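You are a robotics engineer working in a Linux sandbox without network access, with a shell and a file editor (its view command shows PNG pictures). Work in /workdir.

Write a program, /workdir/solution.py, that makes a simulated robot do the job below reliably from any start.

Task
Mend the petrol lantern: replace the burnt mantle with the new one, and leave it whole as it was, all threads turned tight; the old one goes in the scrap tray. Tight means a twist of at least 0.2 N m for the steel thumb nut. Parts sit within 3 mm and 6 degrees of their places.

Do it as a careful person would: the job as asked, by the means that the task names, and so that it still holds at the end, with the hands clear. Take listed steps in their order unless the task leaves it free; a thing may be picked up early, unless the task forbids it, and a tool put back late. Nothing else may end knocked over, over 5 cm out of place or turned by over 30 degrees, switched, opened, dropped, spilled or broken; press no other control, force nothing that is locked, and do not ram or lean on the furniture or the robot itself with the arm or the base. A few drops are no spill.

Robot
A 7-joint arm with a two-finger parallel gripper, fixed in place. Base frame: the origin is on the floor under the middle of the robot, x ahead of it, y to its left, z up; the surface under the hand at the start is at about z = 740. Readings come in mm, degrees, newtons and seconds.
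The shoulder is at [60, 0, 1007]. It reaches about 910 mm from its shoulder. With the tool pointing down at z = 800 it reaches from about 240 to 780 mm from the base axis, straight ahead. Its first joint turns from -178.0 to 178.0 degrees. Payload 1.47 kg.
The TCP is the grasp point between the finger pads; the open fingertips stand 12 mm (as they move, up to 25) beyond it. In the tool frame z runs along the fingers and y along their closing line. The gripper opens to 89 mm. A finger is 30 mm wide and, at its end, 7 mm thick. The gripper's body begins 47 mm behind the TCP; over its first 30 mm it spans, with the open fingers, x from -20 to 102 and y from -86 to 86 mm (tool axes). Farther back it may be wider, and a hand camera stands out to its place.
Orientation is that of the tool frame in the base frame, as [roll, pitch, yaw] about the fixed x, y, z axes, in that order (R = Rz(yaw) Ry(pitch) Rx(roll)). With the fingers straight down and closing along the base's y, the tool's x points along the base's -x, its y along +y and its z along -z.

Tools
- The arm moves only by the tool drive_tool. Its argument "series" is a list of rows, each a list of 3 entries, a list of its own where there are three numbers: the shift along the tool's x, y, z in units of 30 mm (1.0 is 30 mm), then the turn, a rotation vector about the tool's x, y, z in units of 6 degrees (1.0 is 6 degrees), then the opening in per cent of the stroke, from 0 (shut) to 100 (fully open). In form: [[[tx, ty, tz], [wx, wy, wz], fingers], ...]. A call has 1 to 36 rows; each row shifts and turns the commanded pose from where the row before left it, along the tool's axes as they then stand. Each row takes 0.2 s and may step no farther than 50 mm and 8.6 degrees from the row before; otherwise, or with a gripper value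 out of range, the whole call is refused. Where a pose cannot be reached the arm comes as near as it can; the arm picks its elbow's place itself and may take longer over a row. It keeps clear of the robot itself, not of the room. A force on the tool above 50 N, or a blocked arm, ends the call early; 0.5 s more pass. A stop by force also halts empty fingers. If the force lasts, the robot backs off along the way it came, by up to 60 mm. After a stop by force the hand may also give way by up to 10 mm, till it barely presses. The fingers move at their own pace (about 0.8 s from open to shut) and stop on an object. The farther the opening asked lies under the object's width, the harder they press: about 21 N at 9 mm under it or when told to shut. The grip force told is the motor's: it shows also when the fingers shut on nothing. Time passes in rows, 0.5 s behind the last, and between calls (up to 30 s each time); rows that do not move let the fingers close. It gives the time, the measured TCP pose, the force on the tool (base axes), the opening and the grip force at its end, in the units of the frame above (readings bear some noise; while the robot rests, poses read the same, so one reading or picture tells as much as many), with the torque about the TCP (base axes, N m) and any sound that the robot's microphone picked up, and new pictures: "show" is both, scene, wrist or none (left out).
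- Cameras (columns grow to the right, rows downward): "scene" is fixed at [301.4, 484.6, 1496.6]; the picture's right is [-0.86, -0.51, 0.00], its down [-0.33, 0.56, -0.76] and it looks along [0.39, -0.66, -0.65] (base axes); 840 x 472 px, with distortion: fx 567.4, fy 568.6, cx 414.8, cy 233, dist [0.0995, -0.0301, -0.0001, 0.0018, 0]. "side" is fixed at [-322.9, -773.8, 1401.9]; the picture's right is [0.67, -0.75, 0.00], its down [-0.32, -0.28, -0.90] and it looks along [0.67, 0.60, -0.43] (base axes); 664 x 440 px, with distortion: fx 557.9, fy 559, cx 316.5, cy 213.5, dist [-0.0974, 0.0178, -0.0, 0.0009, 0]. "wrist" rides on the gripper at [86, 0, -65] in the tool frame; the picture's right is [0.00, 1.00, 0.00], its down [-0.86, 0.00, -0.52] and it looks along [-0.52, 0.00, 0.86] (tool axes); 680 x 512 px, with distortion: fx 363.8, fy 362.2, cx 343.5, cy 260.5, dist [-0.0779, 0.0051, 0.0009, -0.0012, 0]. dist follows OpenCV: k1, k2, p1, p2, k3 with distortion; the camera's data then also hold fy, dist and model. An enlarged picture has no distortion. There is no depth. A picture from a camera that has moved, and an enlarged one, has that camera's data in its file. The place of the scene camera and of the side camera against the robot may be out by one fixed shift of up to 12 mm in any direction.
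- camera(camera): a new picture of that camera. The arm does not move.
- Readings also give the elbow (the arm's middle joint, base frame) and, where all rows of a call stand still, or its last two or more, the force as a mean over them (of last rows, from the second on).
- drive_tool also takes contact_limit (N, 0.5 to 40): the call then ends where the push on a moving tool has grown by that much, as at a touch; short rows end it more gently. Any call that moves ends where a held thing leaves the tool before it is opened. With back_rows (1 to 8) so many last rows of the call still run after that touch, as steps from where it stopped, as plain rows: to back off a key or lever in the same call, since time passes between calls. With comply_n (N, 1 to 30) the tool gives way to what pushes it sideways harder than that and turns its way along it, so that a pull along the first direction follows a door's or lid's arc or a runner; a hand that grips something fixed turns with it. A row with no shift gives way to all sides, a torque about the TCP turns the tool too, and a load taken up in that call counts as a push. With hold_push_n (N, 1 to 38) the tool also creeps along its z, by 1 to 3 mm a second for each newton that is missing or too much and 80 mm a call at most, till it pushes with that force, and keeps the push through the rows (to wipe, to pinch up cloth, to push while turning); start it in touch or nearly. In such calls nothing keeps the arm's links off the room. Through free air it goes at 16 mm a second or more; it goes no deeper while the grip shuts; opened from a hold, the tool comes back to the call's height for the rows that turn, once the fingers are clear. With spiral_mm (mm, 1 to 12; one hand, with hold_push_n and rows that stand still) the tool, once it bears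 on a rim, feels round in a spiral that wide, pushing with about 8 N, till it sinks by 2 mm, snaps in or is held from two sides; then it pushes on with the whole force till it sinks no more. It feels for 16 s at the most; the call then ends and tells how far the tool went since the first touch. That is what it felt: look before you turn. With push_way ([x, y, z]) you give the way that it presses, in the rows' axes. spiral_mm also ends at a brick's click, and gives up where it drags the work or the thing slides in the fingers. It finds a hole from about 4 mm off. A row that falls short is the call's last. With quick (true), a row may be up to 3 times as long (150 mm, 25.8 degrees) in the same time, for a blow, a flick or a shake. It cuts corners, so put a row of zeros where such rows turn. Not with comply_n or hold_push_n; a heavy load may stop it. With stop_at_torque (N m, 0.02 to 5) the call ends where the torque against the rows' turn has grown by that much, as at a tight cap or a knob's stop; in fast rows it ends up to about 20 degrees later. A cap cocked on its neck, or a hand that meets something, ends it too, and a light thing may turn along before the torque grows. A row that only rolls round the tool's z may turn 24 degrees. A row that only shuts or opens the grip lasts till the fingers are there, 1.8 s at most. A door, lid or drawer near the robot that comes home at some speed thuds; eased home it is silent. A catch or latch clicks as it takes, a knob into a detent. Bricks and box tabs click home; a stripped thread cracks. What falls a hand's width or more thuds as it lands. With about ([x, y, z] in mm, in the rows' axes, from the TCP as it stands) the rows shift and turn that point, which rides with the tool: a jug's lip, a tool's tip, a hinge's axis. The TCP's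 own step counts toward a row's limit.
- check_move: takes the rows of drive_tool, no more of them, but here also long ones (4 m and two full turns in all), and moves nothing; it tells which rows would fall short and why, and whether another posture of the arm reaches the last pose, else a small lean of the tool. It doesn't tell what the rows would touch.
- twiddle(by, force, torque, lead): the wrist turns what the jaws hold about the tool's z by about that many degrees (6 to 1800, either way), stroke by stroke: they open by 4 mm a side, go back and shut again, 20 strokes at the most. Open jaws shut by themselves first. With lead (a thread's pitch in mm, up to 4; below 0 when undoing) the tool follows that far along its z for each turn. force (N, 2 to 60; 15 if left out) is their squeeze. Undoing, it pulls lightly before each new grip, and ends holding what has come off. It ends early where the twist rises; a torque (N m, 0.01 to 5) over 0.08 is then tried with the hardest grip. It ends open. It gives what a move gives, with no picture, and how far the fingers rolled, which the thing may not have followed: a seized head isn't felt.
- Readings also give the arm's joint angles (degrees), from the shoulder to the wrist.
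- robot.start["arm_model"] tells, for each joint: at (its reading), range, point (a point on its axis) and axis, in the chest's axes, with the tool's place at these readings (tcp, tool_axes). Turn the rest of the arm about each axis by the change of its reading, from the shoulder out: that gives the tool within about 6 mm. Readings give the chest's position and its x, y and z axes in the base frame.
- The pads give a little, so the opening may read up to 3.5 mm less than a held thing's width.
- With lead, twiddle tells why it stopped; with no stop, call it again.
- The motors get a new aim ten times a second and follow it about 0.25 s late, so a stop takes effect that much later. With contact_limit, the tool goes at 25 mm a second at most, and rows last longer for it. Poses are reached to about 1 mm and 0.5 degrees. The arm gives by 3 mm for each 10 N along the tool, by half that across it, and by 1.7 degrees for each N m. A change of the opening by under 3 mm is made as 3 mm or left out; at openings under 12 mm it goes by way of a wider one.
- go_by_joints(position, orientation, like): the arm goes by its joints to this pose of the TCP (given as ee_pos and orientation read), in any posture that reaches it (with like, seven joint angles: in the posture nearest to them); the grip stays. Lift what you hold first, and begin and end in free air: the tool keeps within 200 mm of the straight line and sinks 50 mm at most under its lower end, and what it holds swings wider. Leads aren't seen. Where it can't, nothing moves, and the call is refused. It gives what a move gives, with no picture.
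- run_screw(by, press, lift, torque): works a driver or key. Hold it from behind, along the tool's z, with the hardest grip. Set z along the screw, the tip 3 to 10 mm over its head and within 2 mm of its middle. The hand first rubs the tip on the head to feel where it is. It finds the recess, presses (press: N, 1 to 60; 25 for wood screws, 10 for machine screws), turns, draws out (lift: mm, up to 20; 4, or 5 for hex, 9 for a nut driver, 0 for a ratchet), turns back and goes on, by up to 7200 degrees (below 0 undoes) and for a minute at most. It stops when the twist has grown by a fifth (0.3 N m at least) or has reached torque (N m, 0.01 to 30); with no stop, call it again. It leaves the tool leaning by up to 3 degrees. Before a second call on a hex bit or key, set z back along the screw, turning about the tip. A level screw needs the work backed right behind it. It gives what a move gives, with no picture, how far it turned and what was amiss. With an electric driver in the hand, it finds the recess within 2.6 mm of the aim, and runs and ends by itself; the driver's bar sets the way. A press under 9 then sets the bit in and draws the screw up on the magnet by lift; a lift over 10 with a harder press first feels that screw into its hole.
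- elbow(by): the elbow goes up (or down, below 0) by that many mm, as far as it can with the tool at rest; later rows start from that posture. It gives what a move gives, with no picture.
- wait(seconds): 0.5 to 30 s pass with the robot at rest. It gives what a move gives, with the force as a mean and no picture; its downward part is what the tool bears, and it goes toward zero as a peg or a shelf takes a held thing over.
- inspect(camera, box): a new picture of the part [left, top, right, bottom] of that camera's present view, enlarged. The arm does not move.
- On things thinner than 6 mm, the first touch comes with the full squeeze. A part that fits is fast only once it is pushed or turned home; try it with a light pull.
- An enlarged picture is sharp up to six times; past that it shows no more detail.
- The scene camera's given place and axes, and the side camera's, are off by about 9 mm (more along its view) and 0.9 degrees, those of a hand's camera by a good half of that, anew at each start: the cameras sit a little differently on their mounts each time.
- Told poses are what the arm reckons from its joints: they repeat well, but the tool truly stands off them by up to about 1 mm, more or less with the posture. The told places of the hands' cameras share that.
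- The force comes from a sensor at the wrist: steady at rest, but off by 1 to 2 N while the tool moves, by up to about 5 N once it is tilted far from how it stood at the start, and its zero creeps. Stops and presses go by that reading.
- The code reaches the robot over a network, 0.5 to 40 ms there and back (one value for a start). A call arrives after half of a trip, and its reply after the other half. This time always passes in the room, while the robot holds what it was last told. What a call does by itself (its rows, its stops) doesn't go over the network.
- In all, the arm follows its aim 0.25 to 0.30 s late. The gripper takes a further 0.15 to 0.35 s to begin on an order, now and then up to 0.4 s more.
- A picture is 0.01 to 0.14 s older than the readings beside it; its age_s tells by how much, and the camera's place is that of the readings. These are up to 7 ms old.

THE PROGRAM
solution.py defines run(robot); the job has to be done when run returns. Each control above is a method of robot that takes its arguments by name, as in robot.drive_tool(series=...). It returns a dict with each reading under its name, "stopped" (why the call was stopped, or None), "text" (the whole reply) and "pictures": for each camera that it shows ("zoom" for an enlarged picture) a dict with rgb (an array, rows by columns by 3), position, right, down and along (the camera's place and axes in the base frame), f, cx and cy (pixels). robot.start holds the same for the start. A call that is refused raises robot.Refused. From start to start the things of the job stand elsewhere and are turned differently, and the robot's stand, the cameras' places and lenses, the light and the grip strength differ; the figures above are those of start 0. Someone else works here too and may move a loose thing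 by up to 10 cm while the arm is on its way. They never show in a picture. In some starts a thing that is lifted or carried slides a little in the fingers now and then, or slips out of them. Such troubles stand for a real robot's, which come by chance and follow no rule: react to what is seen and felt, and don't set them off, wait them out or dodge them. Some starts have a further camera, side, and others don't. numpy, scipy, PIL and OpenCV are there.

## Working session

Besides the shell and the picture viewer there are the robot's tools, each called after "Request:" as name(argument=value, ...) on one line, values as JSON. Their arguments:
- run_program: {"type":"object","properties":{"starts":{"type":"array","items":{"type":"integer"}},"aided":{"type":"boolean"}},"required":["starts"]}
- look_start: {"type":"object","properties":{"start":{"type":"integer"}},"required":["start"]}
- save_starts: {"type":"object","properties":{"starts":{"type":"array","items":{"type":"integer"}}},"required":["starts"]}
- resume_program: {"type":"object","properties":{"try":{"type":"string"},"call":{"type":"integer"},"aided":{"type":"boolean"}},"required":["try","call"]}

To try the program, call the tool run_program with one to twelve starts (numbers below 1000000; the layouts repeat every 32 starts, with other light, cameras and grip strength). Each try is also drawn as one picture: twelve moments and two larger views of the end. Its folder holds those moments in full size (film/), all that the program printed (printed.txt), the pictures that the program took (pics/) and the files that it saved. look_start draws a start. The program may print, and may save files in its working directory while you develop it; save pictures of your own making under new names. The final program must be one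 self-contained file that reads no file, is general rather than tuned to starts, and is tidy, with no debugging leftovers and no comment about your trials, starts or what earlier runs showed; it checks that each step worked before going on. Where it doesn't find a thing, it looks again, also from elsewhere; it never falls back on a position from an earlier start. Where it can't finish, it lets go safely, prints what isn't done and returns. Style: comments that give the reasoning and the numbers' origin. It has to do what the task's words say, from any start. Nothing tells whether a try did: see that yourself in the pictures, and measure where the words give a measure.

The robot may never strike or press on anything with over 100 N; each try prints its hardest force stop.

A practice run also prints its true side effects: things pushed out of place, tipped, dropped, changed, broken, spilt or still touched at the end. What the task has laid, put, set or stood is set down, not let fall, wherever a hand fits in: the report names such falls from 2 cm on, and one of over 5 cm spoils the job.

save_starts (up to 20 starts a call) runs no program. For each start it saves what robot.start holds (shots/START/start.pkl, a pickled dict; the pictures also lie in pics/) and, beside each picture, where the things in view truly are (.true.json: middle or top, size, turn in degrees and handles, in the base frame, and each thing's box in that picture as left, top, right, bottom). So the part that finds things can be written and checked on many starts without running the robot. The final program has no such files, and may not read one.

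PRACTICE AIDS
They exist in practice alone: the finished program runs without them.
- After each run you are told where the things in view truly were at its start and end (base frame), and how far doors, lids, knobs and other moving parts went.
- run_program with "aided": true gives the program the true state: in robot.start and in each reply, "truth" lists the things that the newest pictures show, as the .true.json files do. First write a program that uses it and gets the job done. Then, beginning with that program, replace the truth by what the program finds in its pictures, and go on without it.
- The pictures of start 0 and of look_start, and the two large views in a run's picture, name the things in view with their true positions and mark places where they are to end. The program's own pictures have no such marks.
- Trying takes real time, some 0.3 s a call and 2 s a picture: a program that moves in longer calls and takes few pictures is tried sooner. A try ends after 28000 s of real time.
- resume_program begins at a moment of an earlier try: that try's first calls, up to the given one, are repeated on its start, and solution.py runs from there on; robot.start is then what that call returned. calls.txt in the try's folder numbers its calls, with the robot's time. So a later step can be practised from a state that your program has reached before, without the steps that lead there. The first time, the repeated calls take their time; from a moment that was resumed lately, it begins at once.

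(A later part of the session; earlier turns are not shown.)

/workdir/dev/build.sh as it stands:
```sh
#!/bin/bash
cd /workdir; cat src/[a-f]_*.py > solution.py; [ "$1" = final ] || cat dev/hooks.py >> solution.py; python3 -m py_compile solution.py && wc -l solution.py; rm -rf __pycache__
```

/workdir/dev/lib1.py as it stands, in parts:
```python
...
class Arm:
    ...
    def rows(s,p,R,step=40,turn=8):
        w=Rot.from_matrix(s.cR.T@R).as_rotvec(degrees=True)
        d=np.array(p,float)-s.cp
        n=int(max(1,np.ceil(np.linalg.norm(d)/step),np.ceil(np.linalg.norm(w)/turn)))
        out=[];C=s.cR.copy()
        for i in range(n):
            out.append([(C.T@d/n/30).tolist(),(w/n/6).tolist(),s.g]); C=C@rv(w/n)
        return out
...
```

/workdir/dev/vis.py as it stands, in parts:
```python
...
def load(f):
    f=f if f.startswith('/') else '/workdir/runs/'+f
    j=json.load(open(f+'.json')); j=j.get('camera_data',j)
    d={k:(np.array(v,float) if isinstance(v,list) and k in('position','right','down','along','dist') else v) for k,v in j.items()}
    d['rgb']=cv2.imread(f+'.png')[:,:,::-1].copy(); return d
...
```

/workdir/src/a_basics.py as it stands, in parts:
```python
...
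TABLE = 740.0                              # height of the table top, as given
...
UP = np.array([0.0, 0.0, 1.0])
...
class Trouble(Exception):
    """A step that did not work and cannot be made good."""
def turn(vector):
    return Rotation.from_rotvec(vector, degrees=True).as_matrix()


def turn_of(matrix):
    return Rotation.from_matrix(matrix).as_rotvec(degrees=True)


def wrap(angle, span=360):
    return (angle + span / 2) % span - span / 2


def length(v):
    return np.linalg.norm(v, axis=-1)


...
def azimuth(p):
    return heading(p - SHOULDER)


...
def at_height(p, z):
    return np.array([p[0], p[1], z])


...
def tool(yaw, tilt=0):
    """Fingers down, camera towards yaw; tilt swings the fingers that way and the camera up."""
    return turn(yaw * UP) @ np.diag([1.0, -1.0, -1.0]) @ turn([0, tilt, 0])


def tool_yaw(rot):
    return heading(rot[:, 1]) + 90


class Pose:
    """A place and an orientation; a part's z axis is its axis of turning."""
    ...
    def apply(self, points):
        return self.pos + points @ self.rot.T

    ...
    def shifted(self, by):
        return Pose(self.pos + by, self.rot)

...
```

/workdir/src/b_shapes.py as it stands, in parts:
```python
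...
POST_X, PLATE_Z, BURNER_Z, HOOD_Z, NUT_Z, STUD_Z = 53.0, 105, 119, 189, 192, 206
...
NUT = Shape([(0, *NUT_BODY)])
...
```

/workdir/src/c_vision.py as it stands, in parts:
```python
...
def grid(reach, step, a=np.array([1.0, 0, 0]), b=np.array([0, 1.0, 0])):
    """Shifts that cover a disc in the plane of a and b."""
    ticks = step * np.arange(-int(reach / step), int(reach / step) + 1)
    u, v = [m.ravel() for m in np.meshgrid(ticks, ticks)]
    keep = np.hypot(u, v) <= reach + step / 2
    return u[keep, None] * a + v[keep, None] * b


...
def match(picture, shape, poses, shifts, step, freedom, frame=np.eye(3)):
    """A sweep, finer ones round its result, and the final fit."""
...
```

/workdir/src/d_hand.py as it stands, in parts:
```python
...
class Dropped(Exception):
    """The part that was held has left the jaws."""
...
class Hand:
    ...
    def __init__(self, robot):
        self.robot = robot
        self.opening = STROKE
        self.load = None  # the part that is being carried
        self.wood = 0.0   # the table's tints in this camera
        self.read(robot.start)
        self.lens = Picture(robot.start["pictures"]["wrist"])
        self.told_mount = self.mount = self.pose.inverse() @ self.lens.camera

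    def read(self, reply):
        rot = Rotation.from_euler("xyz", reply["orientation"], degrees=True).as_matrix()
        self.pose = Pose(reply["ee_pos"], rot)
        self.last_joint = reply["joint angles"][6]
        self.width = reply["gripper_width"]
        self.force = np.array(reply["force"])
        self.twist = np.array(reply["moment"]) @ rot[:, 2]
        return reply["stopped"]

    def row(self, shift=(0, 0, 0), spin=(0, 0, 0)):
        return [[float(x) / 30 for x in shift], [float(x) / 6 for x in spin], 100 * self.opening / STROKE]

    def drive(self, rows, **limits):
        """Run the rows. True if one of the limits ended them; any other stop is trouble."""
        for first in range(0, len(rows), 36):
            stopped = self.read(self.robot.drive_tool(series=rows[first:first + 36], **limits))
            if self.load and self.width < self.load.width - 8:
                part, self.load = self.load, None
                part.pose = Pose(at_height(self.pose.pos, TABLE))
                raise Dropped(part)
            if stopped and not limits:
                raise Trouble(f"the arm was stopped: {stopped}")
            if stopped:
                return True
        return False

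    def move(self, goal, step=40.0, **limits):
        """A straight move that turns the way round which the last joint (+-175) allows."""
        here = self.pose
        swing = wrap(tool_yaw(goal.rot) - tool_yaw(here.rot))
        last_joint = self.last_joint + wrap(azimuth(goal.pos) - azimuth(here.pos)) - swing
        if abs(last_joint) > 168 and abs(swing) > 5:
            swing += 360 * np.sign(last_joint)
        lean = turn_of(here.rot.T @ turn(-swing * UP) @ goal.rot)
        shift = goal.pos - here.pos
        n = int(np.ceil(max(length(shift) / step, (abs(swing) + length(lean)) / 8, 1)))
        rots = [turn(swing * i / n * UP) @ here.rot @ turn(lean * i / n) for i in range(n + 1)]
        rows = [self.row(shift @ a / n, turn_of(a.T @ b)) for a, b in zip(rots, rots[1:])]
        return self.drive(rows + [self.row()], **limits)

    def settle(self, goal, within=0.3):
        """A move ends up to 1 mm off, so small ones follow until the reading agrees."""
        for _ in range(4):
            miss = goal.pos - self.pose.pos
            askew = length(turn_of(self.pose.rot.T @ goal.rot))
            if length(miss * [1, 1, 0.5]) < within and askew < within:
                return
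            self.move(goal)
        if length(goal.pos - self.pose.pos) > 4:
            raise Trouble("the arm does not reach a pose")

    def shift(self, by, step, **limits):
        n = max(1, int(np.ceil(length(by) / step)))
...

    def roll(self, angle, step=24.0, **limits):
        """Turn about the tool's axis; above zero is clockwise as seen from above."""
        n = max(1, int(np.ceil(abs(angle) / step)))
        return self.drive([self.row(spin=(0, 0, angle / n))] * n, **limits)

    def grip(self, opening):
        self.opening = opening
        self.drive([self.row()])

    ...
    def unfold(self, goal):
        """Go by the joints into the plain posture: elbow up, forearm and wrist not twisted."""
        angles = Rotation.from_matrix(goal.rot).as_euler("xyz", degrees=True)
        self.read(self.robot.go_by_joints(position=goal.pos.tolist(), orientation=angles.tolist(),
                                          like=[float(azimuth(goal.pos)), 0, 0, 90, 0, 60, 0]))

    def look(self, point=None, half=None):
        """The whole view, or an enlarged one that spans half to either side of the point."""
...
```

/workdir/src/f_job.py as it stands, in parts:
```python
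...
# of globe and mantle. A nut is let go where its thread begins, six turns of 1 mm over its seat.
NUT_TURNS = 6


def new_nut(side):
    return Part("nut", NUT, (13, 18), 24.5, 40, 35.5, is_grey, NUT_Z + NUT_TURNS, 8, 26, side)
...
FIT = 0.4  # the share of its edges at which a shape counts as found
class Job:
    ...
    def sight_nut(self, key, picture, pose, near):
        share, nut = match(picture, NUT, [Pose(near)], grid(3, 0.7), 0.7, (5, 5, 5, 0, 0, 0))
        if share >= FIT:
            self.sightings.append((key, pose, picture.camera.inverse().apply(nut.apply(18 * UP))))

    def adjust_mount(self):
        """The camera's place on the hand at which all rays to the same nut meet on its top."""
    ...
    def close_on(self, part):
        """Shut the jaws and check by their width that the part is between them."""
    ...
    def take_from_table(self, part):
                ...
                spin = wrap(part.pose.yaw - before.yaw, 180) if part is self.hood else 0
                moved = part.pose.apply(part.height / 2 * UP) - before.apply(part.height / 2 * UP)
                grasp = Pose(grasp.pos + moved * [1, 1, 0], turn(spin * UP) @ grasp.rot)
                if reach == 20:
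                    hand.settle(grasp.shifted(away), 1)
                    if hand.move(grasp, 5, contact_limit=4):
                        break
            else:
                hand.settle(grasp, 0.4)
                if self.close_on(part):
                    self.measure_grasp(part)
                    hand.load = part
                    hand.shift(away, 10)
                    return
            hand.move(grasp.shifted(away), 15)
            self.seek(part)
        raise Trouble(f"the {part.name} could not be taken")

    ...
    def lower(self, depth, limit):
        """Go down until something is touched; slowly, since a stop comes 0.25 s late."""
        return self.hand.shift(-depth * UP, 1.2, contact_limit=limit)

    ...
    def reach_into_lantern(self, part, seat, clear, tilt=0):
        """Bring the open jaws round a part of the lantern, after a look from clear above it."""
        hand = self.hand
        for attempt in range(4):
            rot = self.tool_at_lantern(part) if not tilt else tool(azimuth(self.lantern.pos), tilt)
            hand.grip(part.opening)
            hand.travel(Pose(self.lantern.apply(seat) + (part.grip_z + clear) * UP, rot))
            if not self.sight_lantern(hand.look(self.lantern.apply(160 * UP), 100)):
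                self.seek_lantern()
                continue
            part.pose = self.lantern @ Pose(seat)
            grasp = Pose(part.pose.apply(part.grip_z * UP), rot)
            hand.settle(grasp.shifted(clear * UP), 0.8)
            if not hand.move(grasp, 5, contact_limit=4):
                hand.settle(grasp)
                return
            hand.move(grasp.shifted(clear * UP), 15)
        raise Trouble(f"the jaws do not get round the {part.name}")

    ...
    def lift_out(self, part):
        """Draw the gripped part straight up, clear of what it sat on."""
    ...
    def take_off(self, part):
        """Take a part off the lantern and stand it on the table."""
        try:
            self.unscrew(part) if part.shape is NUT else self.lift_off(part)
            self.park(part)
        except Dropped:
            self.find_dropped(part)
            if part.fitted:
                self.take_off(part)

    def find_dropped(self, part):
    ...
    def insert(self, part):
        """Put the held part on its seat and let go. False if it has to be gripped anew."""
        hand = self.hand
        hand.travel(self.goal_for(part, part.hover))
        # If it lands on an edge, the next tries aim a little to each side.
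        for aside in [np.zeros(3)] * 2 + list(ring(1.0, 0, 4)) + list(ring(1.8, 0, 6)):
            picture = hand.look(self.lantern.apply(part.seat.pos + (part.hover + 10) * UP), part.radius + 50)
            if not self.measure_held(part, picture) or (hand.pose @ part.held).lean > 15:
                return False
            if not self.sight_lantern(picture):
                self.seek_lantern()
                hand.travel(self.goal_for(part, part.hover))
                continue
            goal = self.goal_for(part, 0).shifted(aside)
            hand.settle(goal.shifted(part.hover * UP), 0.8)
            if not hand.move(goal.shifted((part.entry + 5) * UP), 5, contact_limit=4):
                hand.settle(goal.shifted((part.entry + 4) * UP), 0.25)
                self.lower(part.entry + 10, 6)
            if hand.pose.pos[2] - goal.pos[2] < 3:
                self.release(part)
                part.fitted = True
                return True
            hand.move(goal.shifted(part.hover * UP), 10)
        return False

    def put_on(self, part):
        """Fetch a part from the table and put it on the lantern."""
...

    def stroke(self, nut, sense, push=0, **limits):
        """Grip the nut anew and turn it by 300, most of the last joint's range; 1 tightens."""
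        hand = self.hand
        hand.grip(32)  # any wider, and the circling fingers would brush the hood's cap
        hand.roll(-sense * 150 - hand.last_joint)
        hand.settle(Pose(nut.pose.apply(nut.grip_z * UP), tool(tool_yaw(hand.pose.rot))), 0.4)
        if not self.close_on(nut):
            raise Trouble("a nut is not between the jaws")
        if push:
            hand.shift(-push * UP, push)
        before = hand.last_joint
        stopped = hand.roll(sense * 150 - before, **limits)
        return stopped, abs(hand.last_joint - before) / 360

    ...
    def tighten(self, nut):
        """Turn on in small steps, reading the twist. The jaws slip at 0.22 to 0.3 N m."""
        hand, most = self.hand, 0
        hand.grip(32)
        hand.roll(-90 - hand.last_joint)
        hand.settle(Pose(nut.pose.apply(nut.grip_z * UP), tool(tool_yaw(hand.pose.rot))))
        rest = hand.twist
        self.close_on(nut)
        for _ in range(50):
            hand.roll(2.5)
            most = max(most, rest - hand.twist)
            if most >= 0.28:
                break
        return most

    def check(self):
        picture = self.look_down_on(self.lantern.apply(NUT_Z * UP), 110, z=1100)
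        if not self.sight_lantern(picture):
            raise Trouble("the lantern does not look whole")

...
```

```bash
cd /workdir && python3 - <<'EOF'
def rep(a,b):
    global s
    assert s.count(a)==1,(s.count(a),a)
    s=s.replace(a,b)
def between(a,b,new):
    global s
    i=s.index(a); j=s.index(b,i); s=s[:i]+new+s[j:]
f='src/d_hand.py'; s=open(f).read()
rep("        self.read(robot.start)\n","        self.read(robot.start)\n        self.aim = self.pose  # the commanded pose, from which the next rows step\n")
between("    def drive(self","    def roll(self",'''    def drive(self, rows, **limits):
        """Run the rows. True if one of the limits ended them; any other stop is trouble."""
        for first in range(0, len(rows), 36):
            series = rows[first:first + 36]
            stopped = self.read(self.robot.drive_tool(series=series, **limits))
            for shift, spin, _ in series:
                self.aim = self.aim @ Pose(30 * np.array(shift), turn(6 * np.array(spin)))
            if stopped:
                self.aim = self.pose
            if self.load and self.width < self.load.width - 8:
                part, self.load = self.load, None
                part.pose = Pose(at_height(self.pose.pos, TABLE))
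                raise Dropped(part)
            if stopped and not limits:
                raise Trouble(f"the arm was stopped: {stopped}")
            if stopped:
                return True
        return False

    def rows_to(self, goal, step):
        """A straight move that turns the way round which the last joint (+-175) allows."""
        here = self.aim
        swing = wrap(tool_yaw(goal.rot) - tool_yaw(here.rot))
        last_joint = self.last_joint + wrap(azimuth(goal.pos) - azimuth(here.pos)) - swing
        if abs(last_joint) > 168 and abs(swing) > 5:
            swing += 360 * np.sign(last_joint)
        lean = turn_of(here.rot.T @ turn(-swing * UP) @ goal.rot)
        shift = goal.pos - here.pos
        n = int(np.ceil(max(length(shift) / step, (abs(swing) + length(lean)) / 8, 1)))
        rots = [turn(swing * i / n * UP) @ here.rot @ turn(lean * i / n) for i in range(n + 1)]
        return [self.row(shift @ a / n, turn_of(a.T @ b)) for a, b in zip(rots, rots[1:])]

    def move(self, goal, step=40.0, then=(), **limits):
        stopped = self.drive(self.rows_to(goal, step) + [*then, self.row()], **limits)
        # Each move ends some 0.3 mm off by chance. Only a part of such a miss is taken for an
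        # error in the reckoned aim; a large one means that the aim was lost.
        miss, askew = self.pose.pos - self.aim.pos, turn_of(self.aim.rot.T @ self.pose.rot)
        gain = 0.3 if length(miss) < 2 and length(askew) < 1.5 else 1
        self.aim = Pose(self.aim.pos + gain * miss, self.aim.rot @ turn(gain * askew))
        return stopped

    def settle(self, goal, within=0.4):
        """The arm leaves out steps of under 1 mm, so a miss is mended by way of a hop of 2."""
        for _ in range(3):
            miss = (goal.pos - self.pose.pos) * [1, 1, 0.5]
            if length(miss) < within and length(turn_of(self.pose.rot.T @ goal.rot)) < 0.7:
                return
            self.move(goal.shifted(2 * UP), then=[self.row(-2 * UP @ goal.rot)])
        if length(goal.pos - self.pose.pos) > 4:
            raise Trouble("the arm does not reach a pose")

    def shift(self, by, step, **limits):
        n = max(1, int(np.ceil(length(by) / step)))
        return self.drive([self.row(by @ self.aim.rot / n)] * n + [self.row()], **limits)

''')
rep("""like=[float(azimuth(goal.pos)), 0, 0, 90, 0, 60, 0]))
""","""like=[float(azimuth(goal.pos)), 0, 0, 90, 0, 60, 0]))
        self.aim = self.pose
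""")
open(f,'w').write(s)

f='src/f_job.py'; s=open(f).read()
rep("""                hand.settle(goal.shifted((part.entry + 4) * UP), 0.25)
""","")
rep("""            if not hand.move(goal.shifted((part.entry + 5) * UP), 5, contact_limit=4):
                self.lower(part.entry + 10, 6)""","""            if not hand.move(goal.shifted((part.entry + 4) * UP), 5, contact_limit=4):
                self.lower(part.entry + 10, 6)""")
rep("""                hand.settle(grasp, 0.4)
""","""                hand.settle(grasp, 0.6)
""")
rep("""                hand.settle(grasp)
                return
""","""                hand.settle(grasp, 0.6)
                return
""")
rep("""            if part.fitted:
                self.take_off(part)
""","")
between("    def stroke(self","    def check(self",'''    def centre_on(self, nut, joint):
        """Open, bring the last joint to that angle and grip the nut anew, right on its axis.

        Off its axis, the turning hand would walk the lantern across the table.
        Returns how far the nut stands over its tightened place.
        """
        hand = self.hand
        for attempt in range(3):
            hand.grip(32)  # any wider, and the circling fingers would brush the hood's cap
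            hand.roll(joint - hand.last_joint)
            poses = [nut.pose.shifted(z * UP) for z in (-2, 0, 2)]
            share, pose = match(hand.look(nut.middle, 35), NUT, poses, grid(4, 0.7), 0.7, (2, 2, 2, 0, 0, 0))
            if share >= FIT:
                nut.pose = pose
                hand.settle(Pose(pose.apply(nut.grip_z * UP), tool(tool_yaw(hand.pose.rot))))
                if self.close_on(nut):
                    return pose.pos[2] - TABLE - NUT_Z
            hand.shift(40 * UP, 10)
            self.reach_into_lantern(nut, at_height(nut.seat.pos, nut.pose.pos[2] - TABLE), 40)
        raise Trouble("a nut is not between the jaws")

    def sight_nut_in_jaws(self, nut):
        """Two views half a turn apart correct the camera just where held parts are seen."""
        hand = self.hand
        hand.grip(32)
        for joint in (-30, 150):
            hand.roll(joint - hand.last_joint)
            self.sight_nut(2 * nut.side, hand.look(nut.middle, 35), hand.pose, nut.pose.pos)
        self.adjust_mount()

    def unscrew(self, nut):
        hand = self.hand
        self.reach_into_lantern(nut, at_height(nut.seat.pos, NUT_Z), 40)
        self.sight_nut_in_jaws(nut)
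        for _ in range(20):
            height = self.centre_on(nut, SWEEP)
            hand.roll(-2 * SWEEP)
            if height + 2 * SWEEP / 360 > NUT_TURNS - 0.5:
                # A light pull tells whether the thread has let go.
                start = hand.aim
                if hand.shift(3 * UP, 0.6, contact_limit=3):
                    hand.move(start)
                elif self.lift_out(nut):
                    return
        raise Trouble("a nut does not come off")

    def screw_on(self, nut):
        hand = self.hand
        self.put_on(nut)
        for _ in range(16):
            height = self.centre_on(nut, -SWEEP)
            if height > NUT_TURNS - 1.5:
                hand.shift(-1.2 * UP, 1.2)  # about 3 N, so that the thread takes
            if hand.roll(2 * SWEEP, stop_at_torque=0.12) and height < 2:
                break
        else:
            raise Trouble("a nut does not run down its stud")
        twist = next((t for t in map(self.tighten, [nut] * 3) if t >= TIGHT + 0.01), None)
        hand.grip(32)
        hand.shift(40 * UP, 15)
        if twist is None:
            raise Trouble(f"the jaws slip round a nut before it has {TIGHT} N m")
        print(f"A nut is tightened with {twist:.2f} N m.")

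    def tighten(self, nut):
        """Turn on in small steps, and return the greatest twist read.

        The seated nut gains 0.01 N m a degree. The jaws slip over its knurl every 30 degrees, at
        0.24 N m or more by their strength, and each such slip takes it a little farther.
        """
        hand, most = self.hand, 0
        self.centre_on(nut, -90)
        for _ in range(60):
            hand.roll(2.5)
            most = max(most, hand.idle_twist - hand.twist)
            if most >= 1.4 * TIGHT:
                break
        return most

''')
rep("NUT_TURNS = 6\n","NUT_TURNS = 6\nSWEEP = 145  # a stroke turns the last joint from this angle to its opposite; its stops are at 175\nTIGHT = 0.2  # N m, as the task asks\n")
rep('''        hand, most = self.hand, 0
        self.centre_on(nut, -90)
''','''        hand, most = self.hand, 0
        self.centre_on(nut, -90)
        rest = hand.twist
''')
rep("hand.idle_twist - hand.twist","rest - hand.twist")
open(f,'w').write(s)
EOF
dev/build.sh
```

```text
1441 solution.py
```

```bash
cd /workdir && python3 - <<'EOF'
def rep(a,b):
    global s
    assert s.count(a)==1,(s.count(a),a)
    s=s.replace(a,b)
f='src/f_job.py'; s=open(f).read()
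rep("        rest = hand.twist\n","")
rep("rest - hand.twist","hand.idle_twist - hand.twist")
open(f,'w').write(s)
f='src/d_hand.py'; s=open(f).read()
rep('''        self.twist = np.array(reply["moment"]) @ rot[:, 2]
''','''        self.twist = np.array(reply["moment"]) @ rot[:, 2]
        if self.opening > 0:
            self.idle_twist = self.twist  # the sensor's zero creeps
''')
rep('''        self.force = np.array(reply["force"])
''','')
open(f,'w').write(s)
EOF
grep -n "\.force" src/*.py; dev/build.sh
```

```text
1441 solution.py
```

Request:
run_program(starts=[1,2,37,8,43,13,14,18,22,24,25,30], aided=true)

```text
start 1: the program ran to its end; ended at 428 s after 262 calls; force stops 0; side effects: none; picture: runs/019_start1/film.png
truly, at the start (base frame, mm): red petrol lantern middle [330.0, -530.0, 843.0], turned 174.0 degrees; new mantle middle [393.0, -720.0, 763.0], turned -128.0 degrees; glass globe middle [330.0, -530.0, 886.0], turned 174.0 degrees; lantern hood middle [330.0, -530.0, 953.0], turned 174.0 degrees; steel thumb nut middle [382.0, -536.0, 941.0], turned 174.0 degrees; steel thumb nut middle [277.0, -525.0, 941.0], turned 174.0 degrees; burnt mantle middle [330.0, -530.0, 882.0], turned 174.0 degrees; lamp scrap top [566.0, -438.0, 744.0], turned -135.0 degrees
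truly, at the end (base frame, mm): red petrol lantern middle [329.0, -530.0, 843.0], turned 173.0 degrees; new mantle middle [208.0, -436.0, 763.0], turned -127.0 degrees; glass globe middle [90.0, -579.0, 781.0], turned 173.0 degrees; lantern hood middle [460.0, -282.0, 764.0], turned 173.0 degrees; steel thumb nut middle [368.0, -382.0, 749.0], turned -41.0 degrees; steel thumb nut middle [159.0, -511.0, 749.0], turned -64.0 degrees; burnt mantle middle [558.0, -437.0, 767.0], turned 113.0 degrees; lamp scrap top [566.0, -438.0, 744.0], turned -135.0 degrees; mantle block middle [255.0, -693.0, 756.0], turned -135.0 degrees
Stopped: the arm does not reach a pose. Not done: put the new mantle on; put the globe on; put the hood on; screw the first nut on; screw the second nut on; check the lantern.

start 2: the program ran to its end; ended at 840 s after 546 calls; force stops 0; side effects: none; picture: runs/019_start2/film.png
truly, at the start (base frame, mm): red petrol lantern middle [430.0, -493.0, 843.0], turned -95.0 degrees; new mantle middle [278.0, -705.0, 763.0], turned -78.0 degrees; glass globe middle [430.0, -493.0, 886.0], turned -95.0 degrees; lantern hood middle [430.0, -493.0, 953.0], turned -95.0 degrees; steel thumb nut middle [435.0, -441.0, 941.0], turned -95.0 degrees; steel thumb nut middle [425.0, -546.0, 941.0], turned -95.0 degrees; burnt mantle middle [430.0, -493.0, 882.0], turned -95.0 degrees; lamp scrap top [636.0, -368.0, 744.0], turned -135.0 degrees
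truly, at the end (base frame, mm): red petrol lantern middle [429.0, -495.0, 843.0], turned -94.0 degrees; new mantle middle [429.0, -494.0, 882.0], turned -66.0 degrees; glass globe middle [430.0, -495.0, 886.0], turned -92.0 degrees; lantern hood middle [429.0, -494.0, 953.0], turned -93.0 degrees; steel thumb nut middle [432.0, -442.0, 941.0], turned -84.0 degrees; steel thumb nut middle [426.0, -548.0, 941.0], turned 29.0 degrees; burnt mantle middle [637.0, -370.0, 767.0], turned -5.0 degrees; lamp scrap top [636.0, -368.0, 744.0], turned -135.0 degrees; mantle block middle [325.0, -622.0, 756.0], turned -135.0 degrees; scrap tray middle [636.0, -368.0, 754.0], turned -135.0 degrees
A nut is tightened with 0.26 N m.
A nut is tightened with 0.28 N m.
The lantern is mended.

start 37: the program ran to its end; ended at 775 s after 497 calls; force stops 0; side effects: none; picture: runs/019_start37/film.png
truly, at the start (base frame, mm): red petrol lantern middle [666.0, -173.0, 843.0], turned -93.0 degrees; new mantle middle [510.0, -287.0, 763.0], turned 160.0 degrees; glass globe middle [666.0, -173.0, 886.0], turned -93.0 degrees; lantern hood middle [666.0, -173.0, 953.0], turned -93.0 degrees; steel thumb nut middle [668.0, -121.0, 941.0], turned -93.0 degrees; steel thumb nut middle [663.0, -226.0, 941.0], turned -93.0 degrees; burnt mantle middle [666.0, -173.0, 882.0], turned -93.0 degrees; lamp scrap top [572.0, 53.0, 744.0], turned 110.0 degrees
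truly, at the end (base frame, mm): red petrol lantern middle [665.0, -173.0, 843.0], turned -91.0 degrees; new mantle middle [666.0, -173.0, 882.0], turned -171.0 degrees; glass globe middle [666.0, -173.0, 886.0], turned -100.0 degrees; lantern hood middle [665.0, -172.0, 953.0], turned -92.0 degrees; steel thumb nut middle [667.0, -120.0, 941.0], turned -31.0 degrees; steel thumb nut middle [664.0, -226.0, 941.0], turned -54.0 degrees; burnt mantle middle [574.0, 47.0, 767.0], turned -137.0 degrees; lamp scrap top [572.0, 53.0, 744.0], turned 110.0 degrees; mantle block middle [520.0, -210.0, 756.0], turned -90.0 degrees; scrap tray middle [572.0, 53.0, 754.0], turned 110.0 degrees
A nut is tightened with 0.29 N m.
A nut is tightened with 0.30 N m.
The lantern is mended.

start 8: the program ran to its end; ended at 906 s after 621 calls; force stops 0; side effects: none; picture: runs/019_start8/film.png
truly, at the start (base frame, mm): red petrol lantern middle [366.0, -593.0, 843.0], turned 164.0 degrees; new mantle middle [153.0, -705.0, 763.0], turned -80.0 degrees; glass globe middle [366.0, -593.0, 886.0], turned 164.0 degrees; lantern hood middle [366.0, -593.0, 953.0], turned 164.0 degrees; steel thumb nut middle [417.0, -607.0, 941.0], turned 164.0 degrees; steel thumb nut middle [315.0, -578.0, 941.0], turned 164.0 degrees; burnt mantle middle [366.0, -593.0, 882.0], turned 164.0 degrees; lamp scrap top [530.0, -403.0, 744.0], turned -135.0 degrees; scrap tray middle [530.0, -403.0, 754.0], turned -135.0 degrees
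truly, at the end (base frame, mm): red petrol lantern middle [357.0, -564.0, 843.0], turned -179.0 degrees; new mantle middle [358.0, -564.0, 882.0], turned 42.0 degrees; glass globe middle [358.0, -565.0, 886.0], turned -95.0 degrees; lantern hood middle [358.0, -564.0, 953.0], turned -179.0 degrees; steel thumb nut middle [410.0, -563.0, 941.0], turned -152.0 degrees; steel thumb nut middle [304.0, -566.0, 941.0], turned 160.0 degrees; burnt mantle middle [530.0, -405.0, 767.0], turned -163.0 degrees; lamp scrap top [530.0, -403.0, 744.0], turned -135.0 degrees; lantern leaflet middle [571.0, -754.0, 873.0], turned -134.0 degrees; mantle block middle [191.0, -672.0, 756.0], turned -153.0 degrees; scrap tray middle [530.0, -403.0, 754.0], turned -135.0 degrees
A nut is tightened with 0.28 N m.
A nut is tightened with 0.26 N m.
The lantern is mended.

start 43: the program ran to its end; ended at 766 s after 477 calls; force stops 0; side effects: none; picture: runs/019_start43/film.png
truly, at the start (base frame, mm): red petrol lantern middle [596.0, -92.0, 843.0], turned -55.0 degrees; new mantle middle [458.0, -230.0, 763.0], turned -43.0 degrees; glass globe middle [596.0, -92.0, 886.0], turned -55.0 degrees; lantern hood middle [596.0, -92.0, 953.0], turned -55.0 degrees; steel thumb nut middle [566.0, -49.0, 941.0], turned -55.0 degrees; steel thumb nut middle [627.0, -135.0, 941.0], turned -55.0 degrees; burnt mantle middle [596.0, -92.0, 882.0], turned -55.0 degrees; lamp scrap top [560.0, 140.0, 744.0], turned -90.0 degrees; scrap tray middle [560.0, 140.0, 754.0], turned -90.0 degrees
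truly, at the end (base frame, mm): red petrol lantern middle [596.0, -92.0, 843.0], turned -54.0 degrees; new mantle middle [596.0, -92.0, 882.0], turned -34.0 degrees; glass globe middle [597.0, -93.0, 886.0], turned -50.0 degrees; lantern hood middle [596.0, -91.0, 953.0], turned -54.0 degrees; steel thumb nut middle [565.0, -49.0, 941.0], turned 46.0 degrees; steel thumb nut middle [627.0, -135.0, 941.0], turned -56.0 degrees; burnt mantle middle [560.0, 138.0, 767.0], turned -40.0 degrees; lamp scrap top [560.0, 140.0, 744.0], turned -90.0 degrees; lantern leaflet middle [870.0, -42.0, 873.0], turned -96.0 degrees; mantle block middle [520.0, -260.0, 756.0], turned -90.0 degrees; scrap tray middle [560.0, 140.0, 754.0], turned -90.0 degrees
A nut is tightened with 0.28 N m.
A nut is tightened with 0.30 N m.
The lantern is mended.

start 13: the program ran to its end; ended at 827 s after 520 calls; force stops 0; side effects: none; picture: runs/019_start13/film.png
truly, at the start (base frame, mm): red petrol lantern middle [371.0, -594.0, 843.0], turned -92.0 degrees; new mantle middle [238.0, -736.0, 763.0], turned 155.0 degrees; glass globe middle [371.0, -594.0, 886.0], turned -92.0 degrees; lantern hood middle [371.0, -594.0, 953.0], turned -92.0 degrees; steel thumb nut middle [373.0, -541.0, 941.0], turned -92.0 degrees; steel thumb nut middle [369.0, -647.0, 941.0], turned -92.0 degrees; burnt mantle middle [371.0, -594.0, 882.0], turned -92.0 degrees; lamp scrap top [530.0, -403.0, 744.0], turned -135.0 degrees
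truly, at the end (base frame, mm): red petrol lantern middle [349.0, -555.0, 843.0], turned -111.0 degrees; new mantle middle [349.0, -556.0, 882.0], turned 163.0 degrees; glass globe middle [349.0, -556.0, 886.0], turned -123.0 degrees; lantern hood middle [349.0, -555.0, 953.0], turned -111.0 degrees; steel thumb nut middle [369.0, -506.0, 941.0], turned -116.0 degrees; steel thumb nut middle [330.0, -605.0, 941.0], turned 1.0 degrees; burnt mantle middle [530.0, -406.0, 767.0], turned -22.0 degrees; lamp scrap top [530.0, -403.0, 744.0], turned -135.0 degrees; mantle block middle [219.0, -658.0, 756.0], turned -135.0 degrees; scrap tray middle [530.0, -403.0, 754.0], turned -135.0 degrees
A nut is tightened with 0.30 N m.
A nut is tightened with 0.30 N m.
The lantern is mended.

start 14: the program ran to its end; ended at 944 s after 583 calls; force stops 0; side effects: none; picture: runs/019_start14/film.png
truly, at the start (base frame, mm): red petrol lantern middle [401.0, -533.0, 843.0], turned -130.0 degrees; new mantle middle [437.0, -768.0, 753.0], turned 51.0 degrees; glass globe middle [401.0, -533.0, 886.0], turned -130.0 degrees; lantern hood middle [401.0, -533.0, 953.0], turned -130.0 degrees; steel thumb nut middle [435.0, -493.0, 941.0], turned -130.0 degrees; steel thumb nut middle [367.0, -574.0, 941.0], turned -130.0 degrees; burnt mantle middle [401.0, -533.0, 882.0], turned -130.0 degrees; lamp scrap top [601.0, -403.0, 744.0], turned -135.0 degrees
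truly, at the end (base frame, mm): red petrol lantern middle [403.0, -533.0, 843.0], turned -129.0 degrees; new mantle middle [404.0, -534.0, 882.0], turned -91.0 degrees; glass globe middle [404.0, -535.0, 886.0], turned -136.0 degrees; lantern hood middle [403.0, -533.0, 953.0], turned -129.0 degrees; steel thumb nut middle [436.0, -492.0, 941.0], turned -156.0 degrees; steel thumb nut middle [370.0, -575.0, 941.0], turned -40.0 degrees; burnt mantle middle [597.0, -402.0, 767.0], turned 5.0 degrees; lamp scrap top [601.0, -403.0, 744.0], turned -135.0 degrees; mantle block middle [364.0, -733.0, 756.0], turned -159.0 degrees; scrap tray middle [601.0, -403.0, 754.0], turned -135.0 degrees; lantern leaflet middle [741.0, -567.0, 873.0], turned -143.0 degrees
A nut is tightened with 0.37 N m.
A nut is tightened with 0.31 N m.
The lantern is mended.

start 18: the program ran to its end; ended at 1035 s after 652 calls; force stops 0; side effects: none; picture: runs/019_start18/film.png
truly, at the start (base frame, mm): red petrol lantern middle [502.0, -12.0, 843.0], turned -132.0 degrees; new mantle middle [556.0, -218.0, 753.0], turned 75.0 degrees; glass globe middle [502.0, -12.0, 886.0], turned -132.0 degrees; lantern hood middle [502.0, -12.0, 953.0], turned -132.0 degrees; steel thumb nut middle [537.0, 27.0, 941.0], turned -132.0 degrees; steel thumb nut middle [466.0, -52.0, 941.0], turned -132.0 degrees; burnt mantle middle [502.0, -12.0, 882.0], turned -132.0 degrees; lamp scrap top [560.0, 190.0, 744.0], turned -90.0 degrees
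truly, at the end (base frame, mm): red petrol lantern middle [508.0, -5.0, 843.0], turned -130.0 degrees; new mantle middle [508.0, -5.0, 882.0], turned 140.0 degrees; glass globe middle [508.0, -5.0, 886.0], turned -150.0 degrees; lantern hood middle [507.0, -5.0, 953.0], turned -130.0 degrees; steel thumb nut middle [542.0, 36.0, 941.0], turned -155.0 degrees; steel thumb nut middle [474.0, -45.0, 941.0], turned 29.0 degrees; burnt mantle middle [558.0, 185.0, 767.0], turned -10.0 degrees; lamp scrap top [560.0, 190.0, 744.0], turned -90.0 degrees; scrap tray middle [560.0, 190.0, 754.0], turned -90.0 degrees; mantle block middle [616.0, -209.0, 756.0], turned -106.0 degrees; lantern leaflet middle [774.0, 189.0, 873.0], turned -103.0 degrees
A nut is tightened with 0.30 N m.
A nut is tightened with 0.30 N m.
The lantern is mended.

start 22: the program ran to its end; ended at 471 s after 261 calls; force stops 0; side effects: none; picture: runs/019_start22/film.png
truly, at the start (base frame, mm): red petrol lantern middle [239.0, -463.0, 843.0], turned -162.0 degrees; new mantle middle [17.0, -546.0, 753.0], turned -167.0 degrees; glass globe middle [239.0, -463.0, 886.0], turned -162.0 degrees; lantern hood middle [239.0, -463.0, 953.0], turned -162.0 degrees; steel thumb nut middle [289.0, -447.0, 941.0], turned -162.0 degrees; steel thumb nut middle [189.0, -479.0, 941.0], turned -162.0 degrees; burnt mantle middle [239.0, -463.0, 882.0], turned -162.0 degrees; lamp scrap top [460.0, -403.0, 744.0], turned -135.0 degrees; scrap tray middle [460.0, -403.0, 754.0], turned -135.0 degrees
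truly, at the end (base frame, mm): red petrol lantern middle [239.0, -463.0, 843.0], turned -162.0 degrees; new mantle middle [10.0, -535.0, 763.0], turned 50.0 degrees; glass globe middle [542.0, -266.0, 781.0], turned -162.0 degrees; lantern hood middle [396.0, -218.0, 764.0], turned -162.0 degrees; steel thumb nut middle [301.0, -318.0, 749.0], turned -5.0 degrees; steel thumb nut middle [68.0, -461.0, 749.0], turned 43.0 degrees; burnt mantle middle [458.0, -406.0, 767.0], turned 48.0 degrees; lamp scrap top [460.0, -403.0, 744.0], turned -135.0 degrees; mantle block middle [81.0, -599.0, 756.0], turned -164.0 degrees
Stopped: the arm does not reach a pose. Not done: put the new mantle on; put the globe on; put the hood on; screw the first nut on; screw the second nut on; check the lantern.

start 24: the program ran to its end; ended at 1308 s after 867 calls; force stops 0; side effects: none; picture: runs/019_start24/film.png
truly, at the start (base frame, mm): red petrol lantern middle [393.0, -581.0, 843.0], turned -120.0 degrees; new mantle middle [77.0, -587.0, 753.0], turned -51.0 degrees; glass globe middle [393.0, -581.0, 886.0], turned -120.0 degrees; lantern hood middle [393.0, -581.0, 953.0], turned -120.0 degrees; steel thumb nut middle [419.0, -535.0, 941.0], turned -120.0 degrees; steel thumb nut middle [366.0, -627.0, 941.0], turned -120.0 degrees; burnt mantle middle [393.0, -581.0, 882.0], turned -120.0 degrees; lamp scrap top [495.0, -368.0, 744.0], turned -135.0 degrees; scrap tray middle [495.0, -368.0, 754.0], turned -135.0 degrees
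truly, at the end (base frame, mm): red petrol lantern middle [368.0, -553.0, 843.0], turned -143.0 degrees; new mantle middle [368.0, -553.0, 882.0], turned 146.0 degrees; glass globe middle [368.0, -553.0, 886.0], turned 151.0 degrees; lantern hood middle [369.0, -552.0, 953.0], turned -143.0 degrees; steel thumb nut middle [411.0, -521.0, 947.0], turned -2.0 degrees; steel thumb nut middle [326.0, -585.0, 941.0], turned 127.0 degrees; burnt mantle middle [315.0, -382.0, 763.0], turned 118.0 degrees; lamp scrap top [495.0, -368.0, 744.0], turned -135.0 degrees; scrap tray middle [495.0, -368.0, 754.0], turned -135.0 degrees; mantle block middle [117.0, -539.0, 756.0], turned -136.0 degrees
The nut slipped out of the fingers.
A nut is tightened with 0.27 N m.
Stopped: the nut could not be taken. Not done: screw the second nut on; check the lantern.

start 25: the program ran to its end; ended at 829 s after 539 calls; force stops 0; side effects: none; picture: runs/019_start25/film.png
truly, at the start (base frame, mm): red petrol lantern middle [404.0, -73.0, 843.0], turned -73.0 degrees; new mantle middle [653.0, -70.0, 763.0], turned -155.0 degrees; glass globe middle [404.0, -73.0, 886.0], turned -73.0 degrees; lantern hood middle [404.0, -73.0, 953.0], turned -73.0 degrees; steel thumb nut middle [389.0, -22.0, 941.0], turned -73.0 degrees; steel thumb nut middle [419.0, -124.0, 941.0], turned -73.0 degrees; burnt mantle middle [404.0, -73.0, 882.0], turned -73.0 degrees; lamp scrap top [560.0, 140.0, 744.0], turned -90.0 degrees; scrap tray middle [560.0, 140.0, 754.0], turned -90.0 degrees
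truly, at the end (base frame, mm): red petrol lantern middle [404.0, -73.0, 843.0], turned -74.0 degrees; new mantle middle [405.0, -73.0, 882.0], turned 117.0 degrees; glass globe middle [405.0, -72.0, 886.0], turned -99.0 degrees; lantern hood middle [404.0, -73.0, 953.0], turned -74.0 degrees; steel thumb nut middle [389.0, -23.0, 941.0], turned -5.0 degrees; steel thumb nut middle [419.0, -124.0, 941.0], turned 91.0 degrees; burnt mantle middle [561.0, 133.0, 767.0], turned -28.0 degrees; lamp scrap top [560.0, 140.0, 744.0], turned -90.0 degrees; mantle block middle [520.0, -260.0, 756.0], turned -90.0 degrees; scrap tray middle [560.0, 140.0, 754.0], turned -90.0 degrees
A nut is tightened with 0.30 N m.
A nut is tightened with 0.28 N m.
The lantern is mended.

start 30: the program ran to its end; ended at 889 s after 613 calls; force stops 0; side effects: none; picture: runs/019_start30/film.png
truly, at the start (base frame, mm): red petrol lantern middle [421.0, -78.0, 843.0], turned -100.0 degrees; new mantle middle [602.0, -89.0, 763.0], turned 45.0 degrees; glass globe middle [421.0, -78.0, 886.0], turned -100.0 degrees; lantern hood middle [421.0, -78.0, 953.0], turned -100.0 degrees; steel thumb nut middle [429.0, -26.0, 941.0], turned -100.0 degrees; steel thumb nut middle [412.0, -130.0, 941.0], turned -100.0 degrees; burnt mantle middle [421.0, -78.0, 882.0], turned -100.0 degrees; lamp scrap top [560.0, 90.0, 744.0], turned -90.0 degrees
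truly, at the end (base frame, mm): red petrol lantern middle [418.0, -80.0, 843.0], turned -102.0 degrees; new mantle middle [418.0, -80.0, 882.0], turned 109.0 degrees; glass globe middle [418.0, -79.0, 886.0], turned 170.0 degrees; lantern hood middle [418.0, -80.0, 953.0], turned -103.0 degrees; steel thumb nut middle [430.0, -28.0, 941.0], turned -9.0 degrees; steel thumb nut middle [407.0, -131.0, 941.0], turned 121.0 degrees; burnt mantle middle [553.0, 80.0, 767.0], turned -114.0 degrees; lamp scrap top [560.0, 90.0, 744.0], turned -90.0 degrees; scrap tray middle [560.0, 90.0, 754.0], turned -90.0 degrees; mantle block middle [520.0, -310.0, 756.0], turned -90.0 degrees; lantern leaflet middle [767.0, -57.0, 873.0], turned -87.0 degrees
A nut is tightened with 0.24 N m.
A nut is tightened with 0.26 N m.
The lantern is mended.
```

```bash
cd /workdir && tail -22 runs/019_start1/trace.txt | cut -c1-200; echo; tail -30 runs/019_start22/trace.txt | cut -c1-200
```

```text
 400.9 move<travel 7  181.6 -430.3 826.0 / -179.8 -47.7 -12.2 F 0.0 -0.2 1.6 M 0.02 w 25.7 q7 -135    | new mantle (189, -432, 809) y-127 t0
 403.2 move<set_down 9 [4] 200.9 -434.7 795.2 / -179.8 -47.8 -12.2 F -0.4 -0.2 1.7 M 0.04 w 25.7 q7 -139    | new mantle (209, -436, 778) y-127 t0
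 406.6 shift<lower 18 [3] 200.3 -434.4 780.2 / -179.8 -47.8 -12.2 F -0.3 -0.2 2.6 M 0.05 w 25.7 q7 -141 STOP 14: limited; the commanded pose now lies on t   | new mantle (208, -436, 763) y-127 t0
 407.9 grip<release 1  200.3 -434.4 780.2 / -179.8 -47.8 -12.2 F 0.0 -0.5 2.0 M 0.06 w 45.6 q7 -141   
 409.5 move<set_down 5  180.9 -429.4 825.5 / -179.8 -47.7 -12.2 F -0.2 -0.3 1.8 M 0.04 w 45.6 q7 -135   
 409.5 CHOOSE new mantle 0.6 of it dislike 0.5 [ 207.67 -435.8   784.  ] rel -109 tilt 0 take_from_table<put_on
 411.4 move<rise 7  181.6 -429.5 1040.5 / -179.9 -47.7 -12.2 F -0.1 -0.6 1.5 M 0.07 w 45.6 q7 -110   
 412.2 grip<take_from_table 1  181.8 -429.5 1040.1 / -179.8 -47.8 -12.2 F 0.0 -0.3 1.7 M 0.03 w 45.6 q7 -110   
 418.3 move<travel 28  208.5 -435.6 1040.1 / -180.0 -0.1 -179.9 F 0.0 -0.1 -0.2 M -0.01 w 45.6 q7 70   
 420.2 move<travel 7  207.7 -436.0 834.1 / 179.9 -0.1 -179.8 F -0.2 0.1 -0.2 M 0.0 w 45.6 q7 65   
 420.2 PIC 41
 420.2 FIT 41 MANTLE 0.96 [ 208.18 -435.99  740.14] yaw 0.0 lean 0.0 find_on_table<take_from_table<put_on
 420.2 FIT 41 MANTLE 0.48 [ 244.16 -437.23  753.01] yaw 177.2 lean 90.0 find_on_table<take_from_table<put_on
 421.8 move<take_from_table 12 [4] 209.7 -436.0 830.4 / -179.7 0.2 -179.4 F -0.1 -0.2 -0.3 M 0.0 w 45.6 q7 62  {'out of reach, approached as far as the arm can': 'row 2 (row 2: joint 1 at its end (1 i
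 421.8 PIC 42
 421.8 FIT 42 MANTLE 0.96 [ 208.3  -435.87  740.02] yaw 0.0 lean 0.0 find_on_table<take_from_table<put_on
 421.8 FIT 42 MANTLE 0.45 [ 191.9  -436.02  753.02] yaw 0.9 lean 90.0 find_on_table<take_from_table<put_on
 423.0 move<settle 4  210.9 -436.0 824.6 / -179.7 0.2 -179.4 F -0.2 -0.2 -0.1 M 0.0 w 45.6 q7 62  {'out of reach, approached as far as the arm can': 'row 1 (row 1: joint 1 at its end (1 is at the shou
 423.8 move<settle 3  211.3 -435.4 820.6 / -179.7 0.2 -179.4 F -0.1 -0.3 -0.2 M 0.0 w 45.6 q7 62  {'out of reach, approached as far as the arm can': 'row 1 (row 1: joint 1 at its end (1 is at the shou
 424.5 move<settle 3  211.7 -435.4 816.5 / -179.4 -0.2 -179.3 F 0.3 0.4 -0.2 M 0.0 w 45.6 q7 62  {'out of reach, approached as far as the arm can': 'row 1 (row 1: joint 1 at its end (1 is at the shoul
 425.6 grip<let_go 1  211.8 -435.5 816.5 / -179.4 -0.2 -179.3 F -0.1 -0.2 0.0 M -0.01 w 53.4 q7 62   
 427.5 move<rise 7  210.5 -435.9 1040.1 / -179.4 -0.2 -179.4 F -0.4 -0.1 -0.1 M -0.01 w 53.4 q7 69   

 393.9 move<settle 3  12.6 -530.4 770.4 / 179.6 -59.9 -76.5 F 0.5 0.5 0.2 M -0.07 w 46.4 q7 67   
 395.3 grip<close_on 1  12.5 -530.4 770.3 / 179.6 -59.9 -76.5 F 0.4 0.5 0.3 M -0.06 w 25.6 q7 67    | new mantle (16, -546, 753) y-167 t90
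 395.3 PIC 40
 395.3 FIT 40 MANTLE 0.87 [  21.08 -567.79  752.99] yaw 103.5 lean 90.0 measure_grasp<take_from_table<put_on
 397.1 shift<take_from_table 6  6.9 -506.2 813.6 / 179.6 -59.9 -76.5 F 0.4 0.4 -0.1 M -0.07 w 25.6 q7 68    | new mantle (11, -522, 796) y-167 t90
 397.1 CHOOSE new mantle 1.0 of it dislike 1.0 [  -9.76 -531.89  778.36] rel -19 tilt 30 park<put_on
 399.3 move<rise 7  6.5 -506.3 1039.7 / 179.6 -59.9 -76.4 F 0.6 0.5 0.0 M -0.08 w 25.6 q7 64    | new mantle (10, -522, 1022) y-167 t90
 402.2 move<travel 18  -3.4 -509.1 1040.4 / 179.9 -2.8 -101.9 F 0.1 -0.1 0.3 M 0.0 w 25.6 q7 175  {'out of reach, approached as far as the arm can': 'row 12 (row 12: joint 6, 7 at its end (1 is at the
 403.4 move<travel 36  -4.4 -510.8 1030.6 / 180.0 -1.6 -85.7 F 0.2 0.1 0.0 M 0.0 w 25.6 q7 166  {'out of reach, approached as far as the arm can': 'row 3 (row 3: joint 5, 6 at its end (1 is at the sho
 406.5 move<travel 13  6.9 -530.2 981.2 / 153.3 25.8 -11.8 F 0.2 0.1 0.0 M 0.01 w 25.6 q7 94    | new mantle (-10, -537, 966) y-134 t24
 412.0 move<settle 36  -9.7 -538.0 877.6 / 171.2 29.2 161.6 F 0.2 0.2 0.2 M -0.03 w 25.6 q7 -98  {'out of reach, approached as far as the arm can': 'row 24 (row 24: joint 6 at its end (1 is at the sho
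 417.7 move<settle 36  -13.8 -542.0 846.7 / 176.5 29.8 -21.1 F -0.1 0.1 0.2 M 0.0 w 25.6 q7 98  {'out of reach, approached as far as the arm can': 'row 25 (row 25: joint 6 at its end (1 is at the shou
 418.4 move<settle 3  -13.2 -541.4 846.6 / 176.4 29.8 -21.6 F -0.2 0.1 0.2 M 0.01 w 25.6 q7 97  {'out of reach, approached as far as the arm can': 'row 1 (row 1: joint 6 at its end (1 is at the should
 424.2 move<settle 36  -15.3 -540.8 832.7 / 179.2 30.1 177.2 F 0.1 0.0 0.3 M -0.01 w 25.6 q7 -116  {'out of reach, approached as far as the arm can': 'row 26 (row 26: the arm is stretched; short by 2.
 424.2 CHOOSE new mantle 1.0 of it dislike 1.0 [  -5.77 -533.22  778.36] rel -5 tilt 30 park<let_go
 425.6 move<rise 7  -15.2 -538.7 879.7 / 179.3 30.1 176.6 F 0.1 0.1 0.2 M -0.01 w 25.6 q7 -111  {'out of reach, approached as far as the arm can': 'row 2 (row 2: joint 6 at its end (1 is at the should
 431.0 move<travel 36  -7.0 -516.8 987.4 / 179.3 30.3 -11.7 F -0.8 -0.2 -0.2 M -0.03 w 25.6 q7 87  {'out of reach, approached as far as the arm can': 'row 24 (row 24: joint 6 at its end (1 is at the s
 436.5 move<travel 35  -7.4 -536.3 873.4 / 179.7 30.3 -179.9 F 0.3 0.3 0.3 M -0.04 w 25.6 q7 -115  {'out of reach, approached as far as the arm can': 'row 25 (row 25: joint 6 at its end (1 is at the s
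 442.4 move<settle 36  -7.9 -542.5 843.6 / 179.1 30.1 -15.5 F 0.0 0.1 0.3 M 0.02 w 25.6 q7 93  {'out of reach, approached as far as the arm can': 'row 26 (row 26: joint 6 at its end (1 is at the shoul
 443.3 move<settle 2  -8.0 -542.5 841.4 / 179.1 30.1 -15.4 F -0.1 0.3 -0.1 M 0.03 w 25.6 q7 92    | new mantle (-25, -538, 825) y-147 t1
 449.1 move<settle 36  -8.0 -544.0 832.6 / 179.7 30.1 177.7 F -0.1 0.4 0.7 M -0.04 w 25.6 q7 -110  {'out of reach, approached as far as the arm can': 'row 26 (row 26: the arm is stretched; short by 1.
 449.8 move<settle 1  -7.8 -544.1 832.3 / 179.7 30.1 177.6 F 0.1 0.4 0.4 M -0.05 w 25.6 q7 -110   
 455.5 move<settle 36  -9.3 -544.9 830.7 / 179.4 30.1 -13.9 F 0.1 0.2 0.3 M 0.02 w 25.6 q7 91  {'out of reach, approached as far as the arm can': 'row 25 (row 25: joint 6 at its end (1 is at the shoul
 456.4 move<settle 2  -8.5 -545.2 829.3 / 179.4 30.1 -13.9 F 0.0 0.3 0.2 M 0.01 w 25.6 q7 92    | new mantle (-25, -541, 813) y-146 t1
 462.0 move<set_down 35 [4] -6.7 -536.2 801.6 / 179.7 30.3 -178.2 F 0.1 0.2 0.2 M -0.02 w 25.6 q7 -114  {'out of reach, approached as far as the arm can': 'row 25 (row 25: the arm is stretched; short 
 466.1 shift<lower 18 [3] -6.3 -535.9 782.3 / 179.6 30.4 -178.4 F 0.0 0.5 0.3 M -0.04 w 25.6 q7 -116    | new mantle (11, -535, 766) y50 t1
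 467.6 shift<lower 12 [3] -7.4 -535.7 779.4 / 179.7 30.4 -178.4 F 0.3 0.1 0.9 M -0.02 w 25.6 q7 -116 STOP 5: limited; the commanded pose now lies on th   | new mantle (10, -535, 763) y50 t1
 468.7 grip<release 1  -6.6 -535.7 779.3 / 179.6 30.4 -178.4 F 0.0 0.4 0.6 M -0.04 w 46.0 q7 -116    | new mantle (10, -535, 763) y50 t0
 469.4 move<set_down 5  -7.0 -536.0 782.1 / 179.7 30.4 -178.3 F 0.2 0.2 0.3 M -0.03 w 46.0 q7 -116  {'out of reach, approached as far as the arm can': 'row 1 (row 1: the arm is stretched; short by 9.0
 470.6 move<rise 8  -8.6 -535.3 881.8 / -179.6 29.7 -178.7 F 0.0 0.1 0.5 M -0.01 w 46.0 q7 -112  {'out of reach, approached as far as the arm can': 'row 3 (row 3: joint 6 at its end (1 is at the shoul
```

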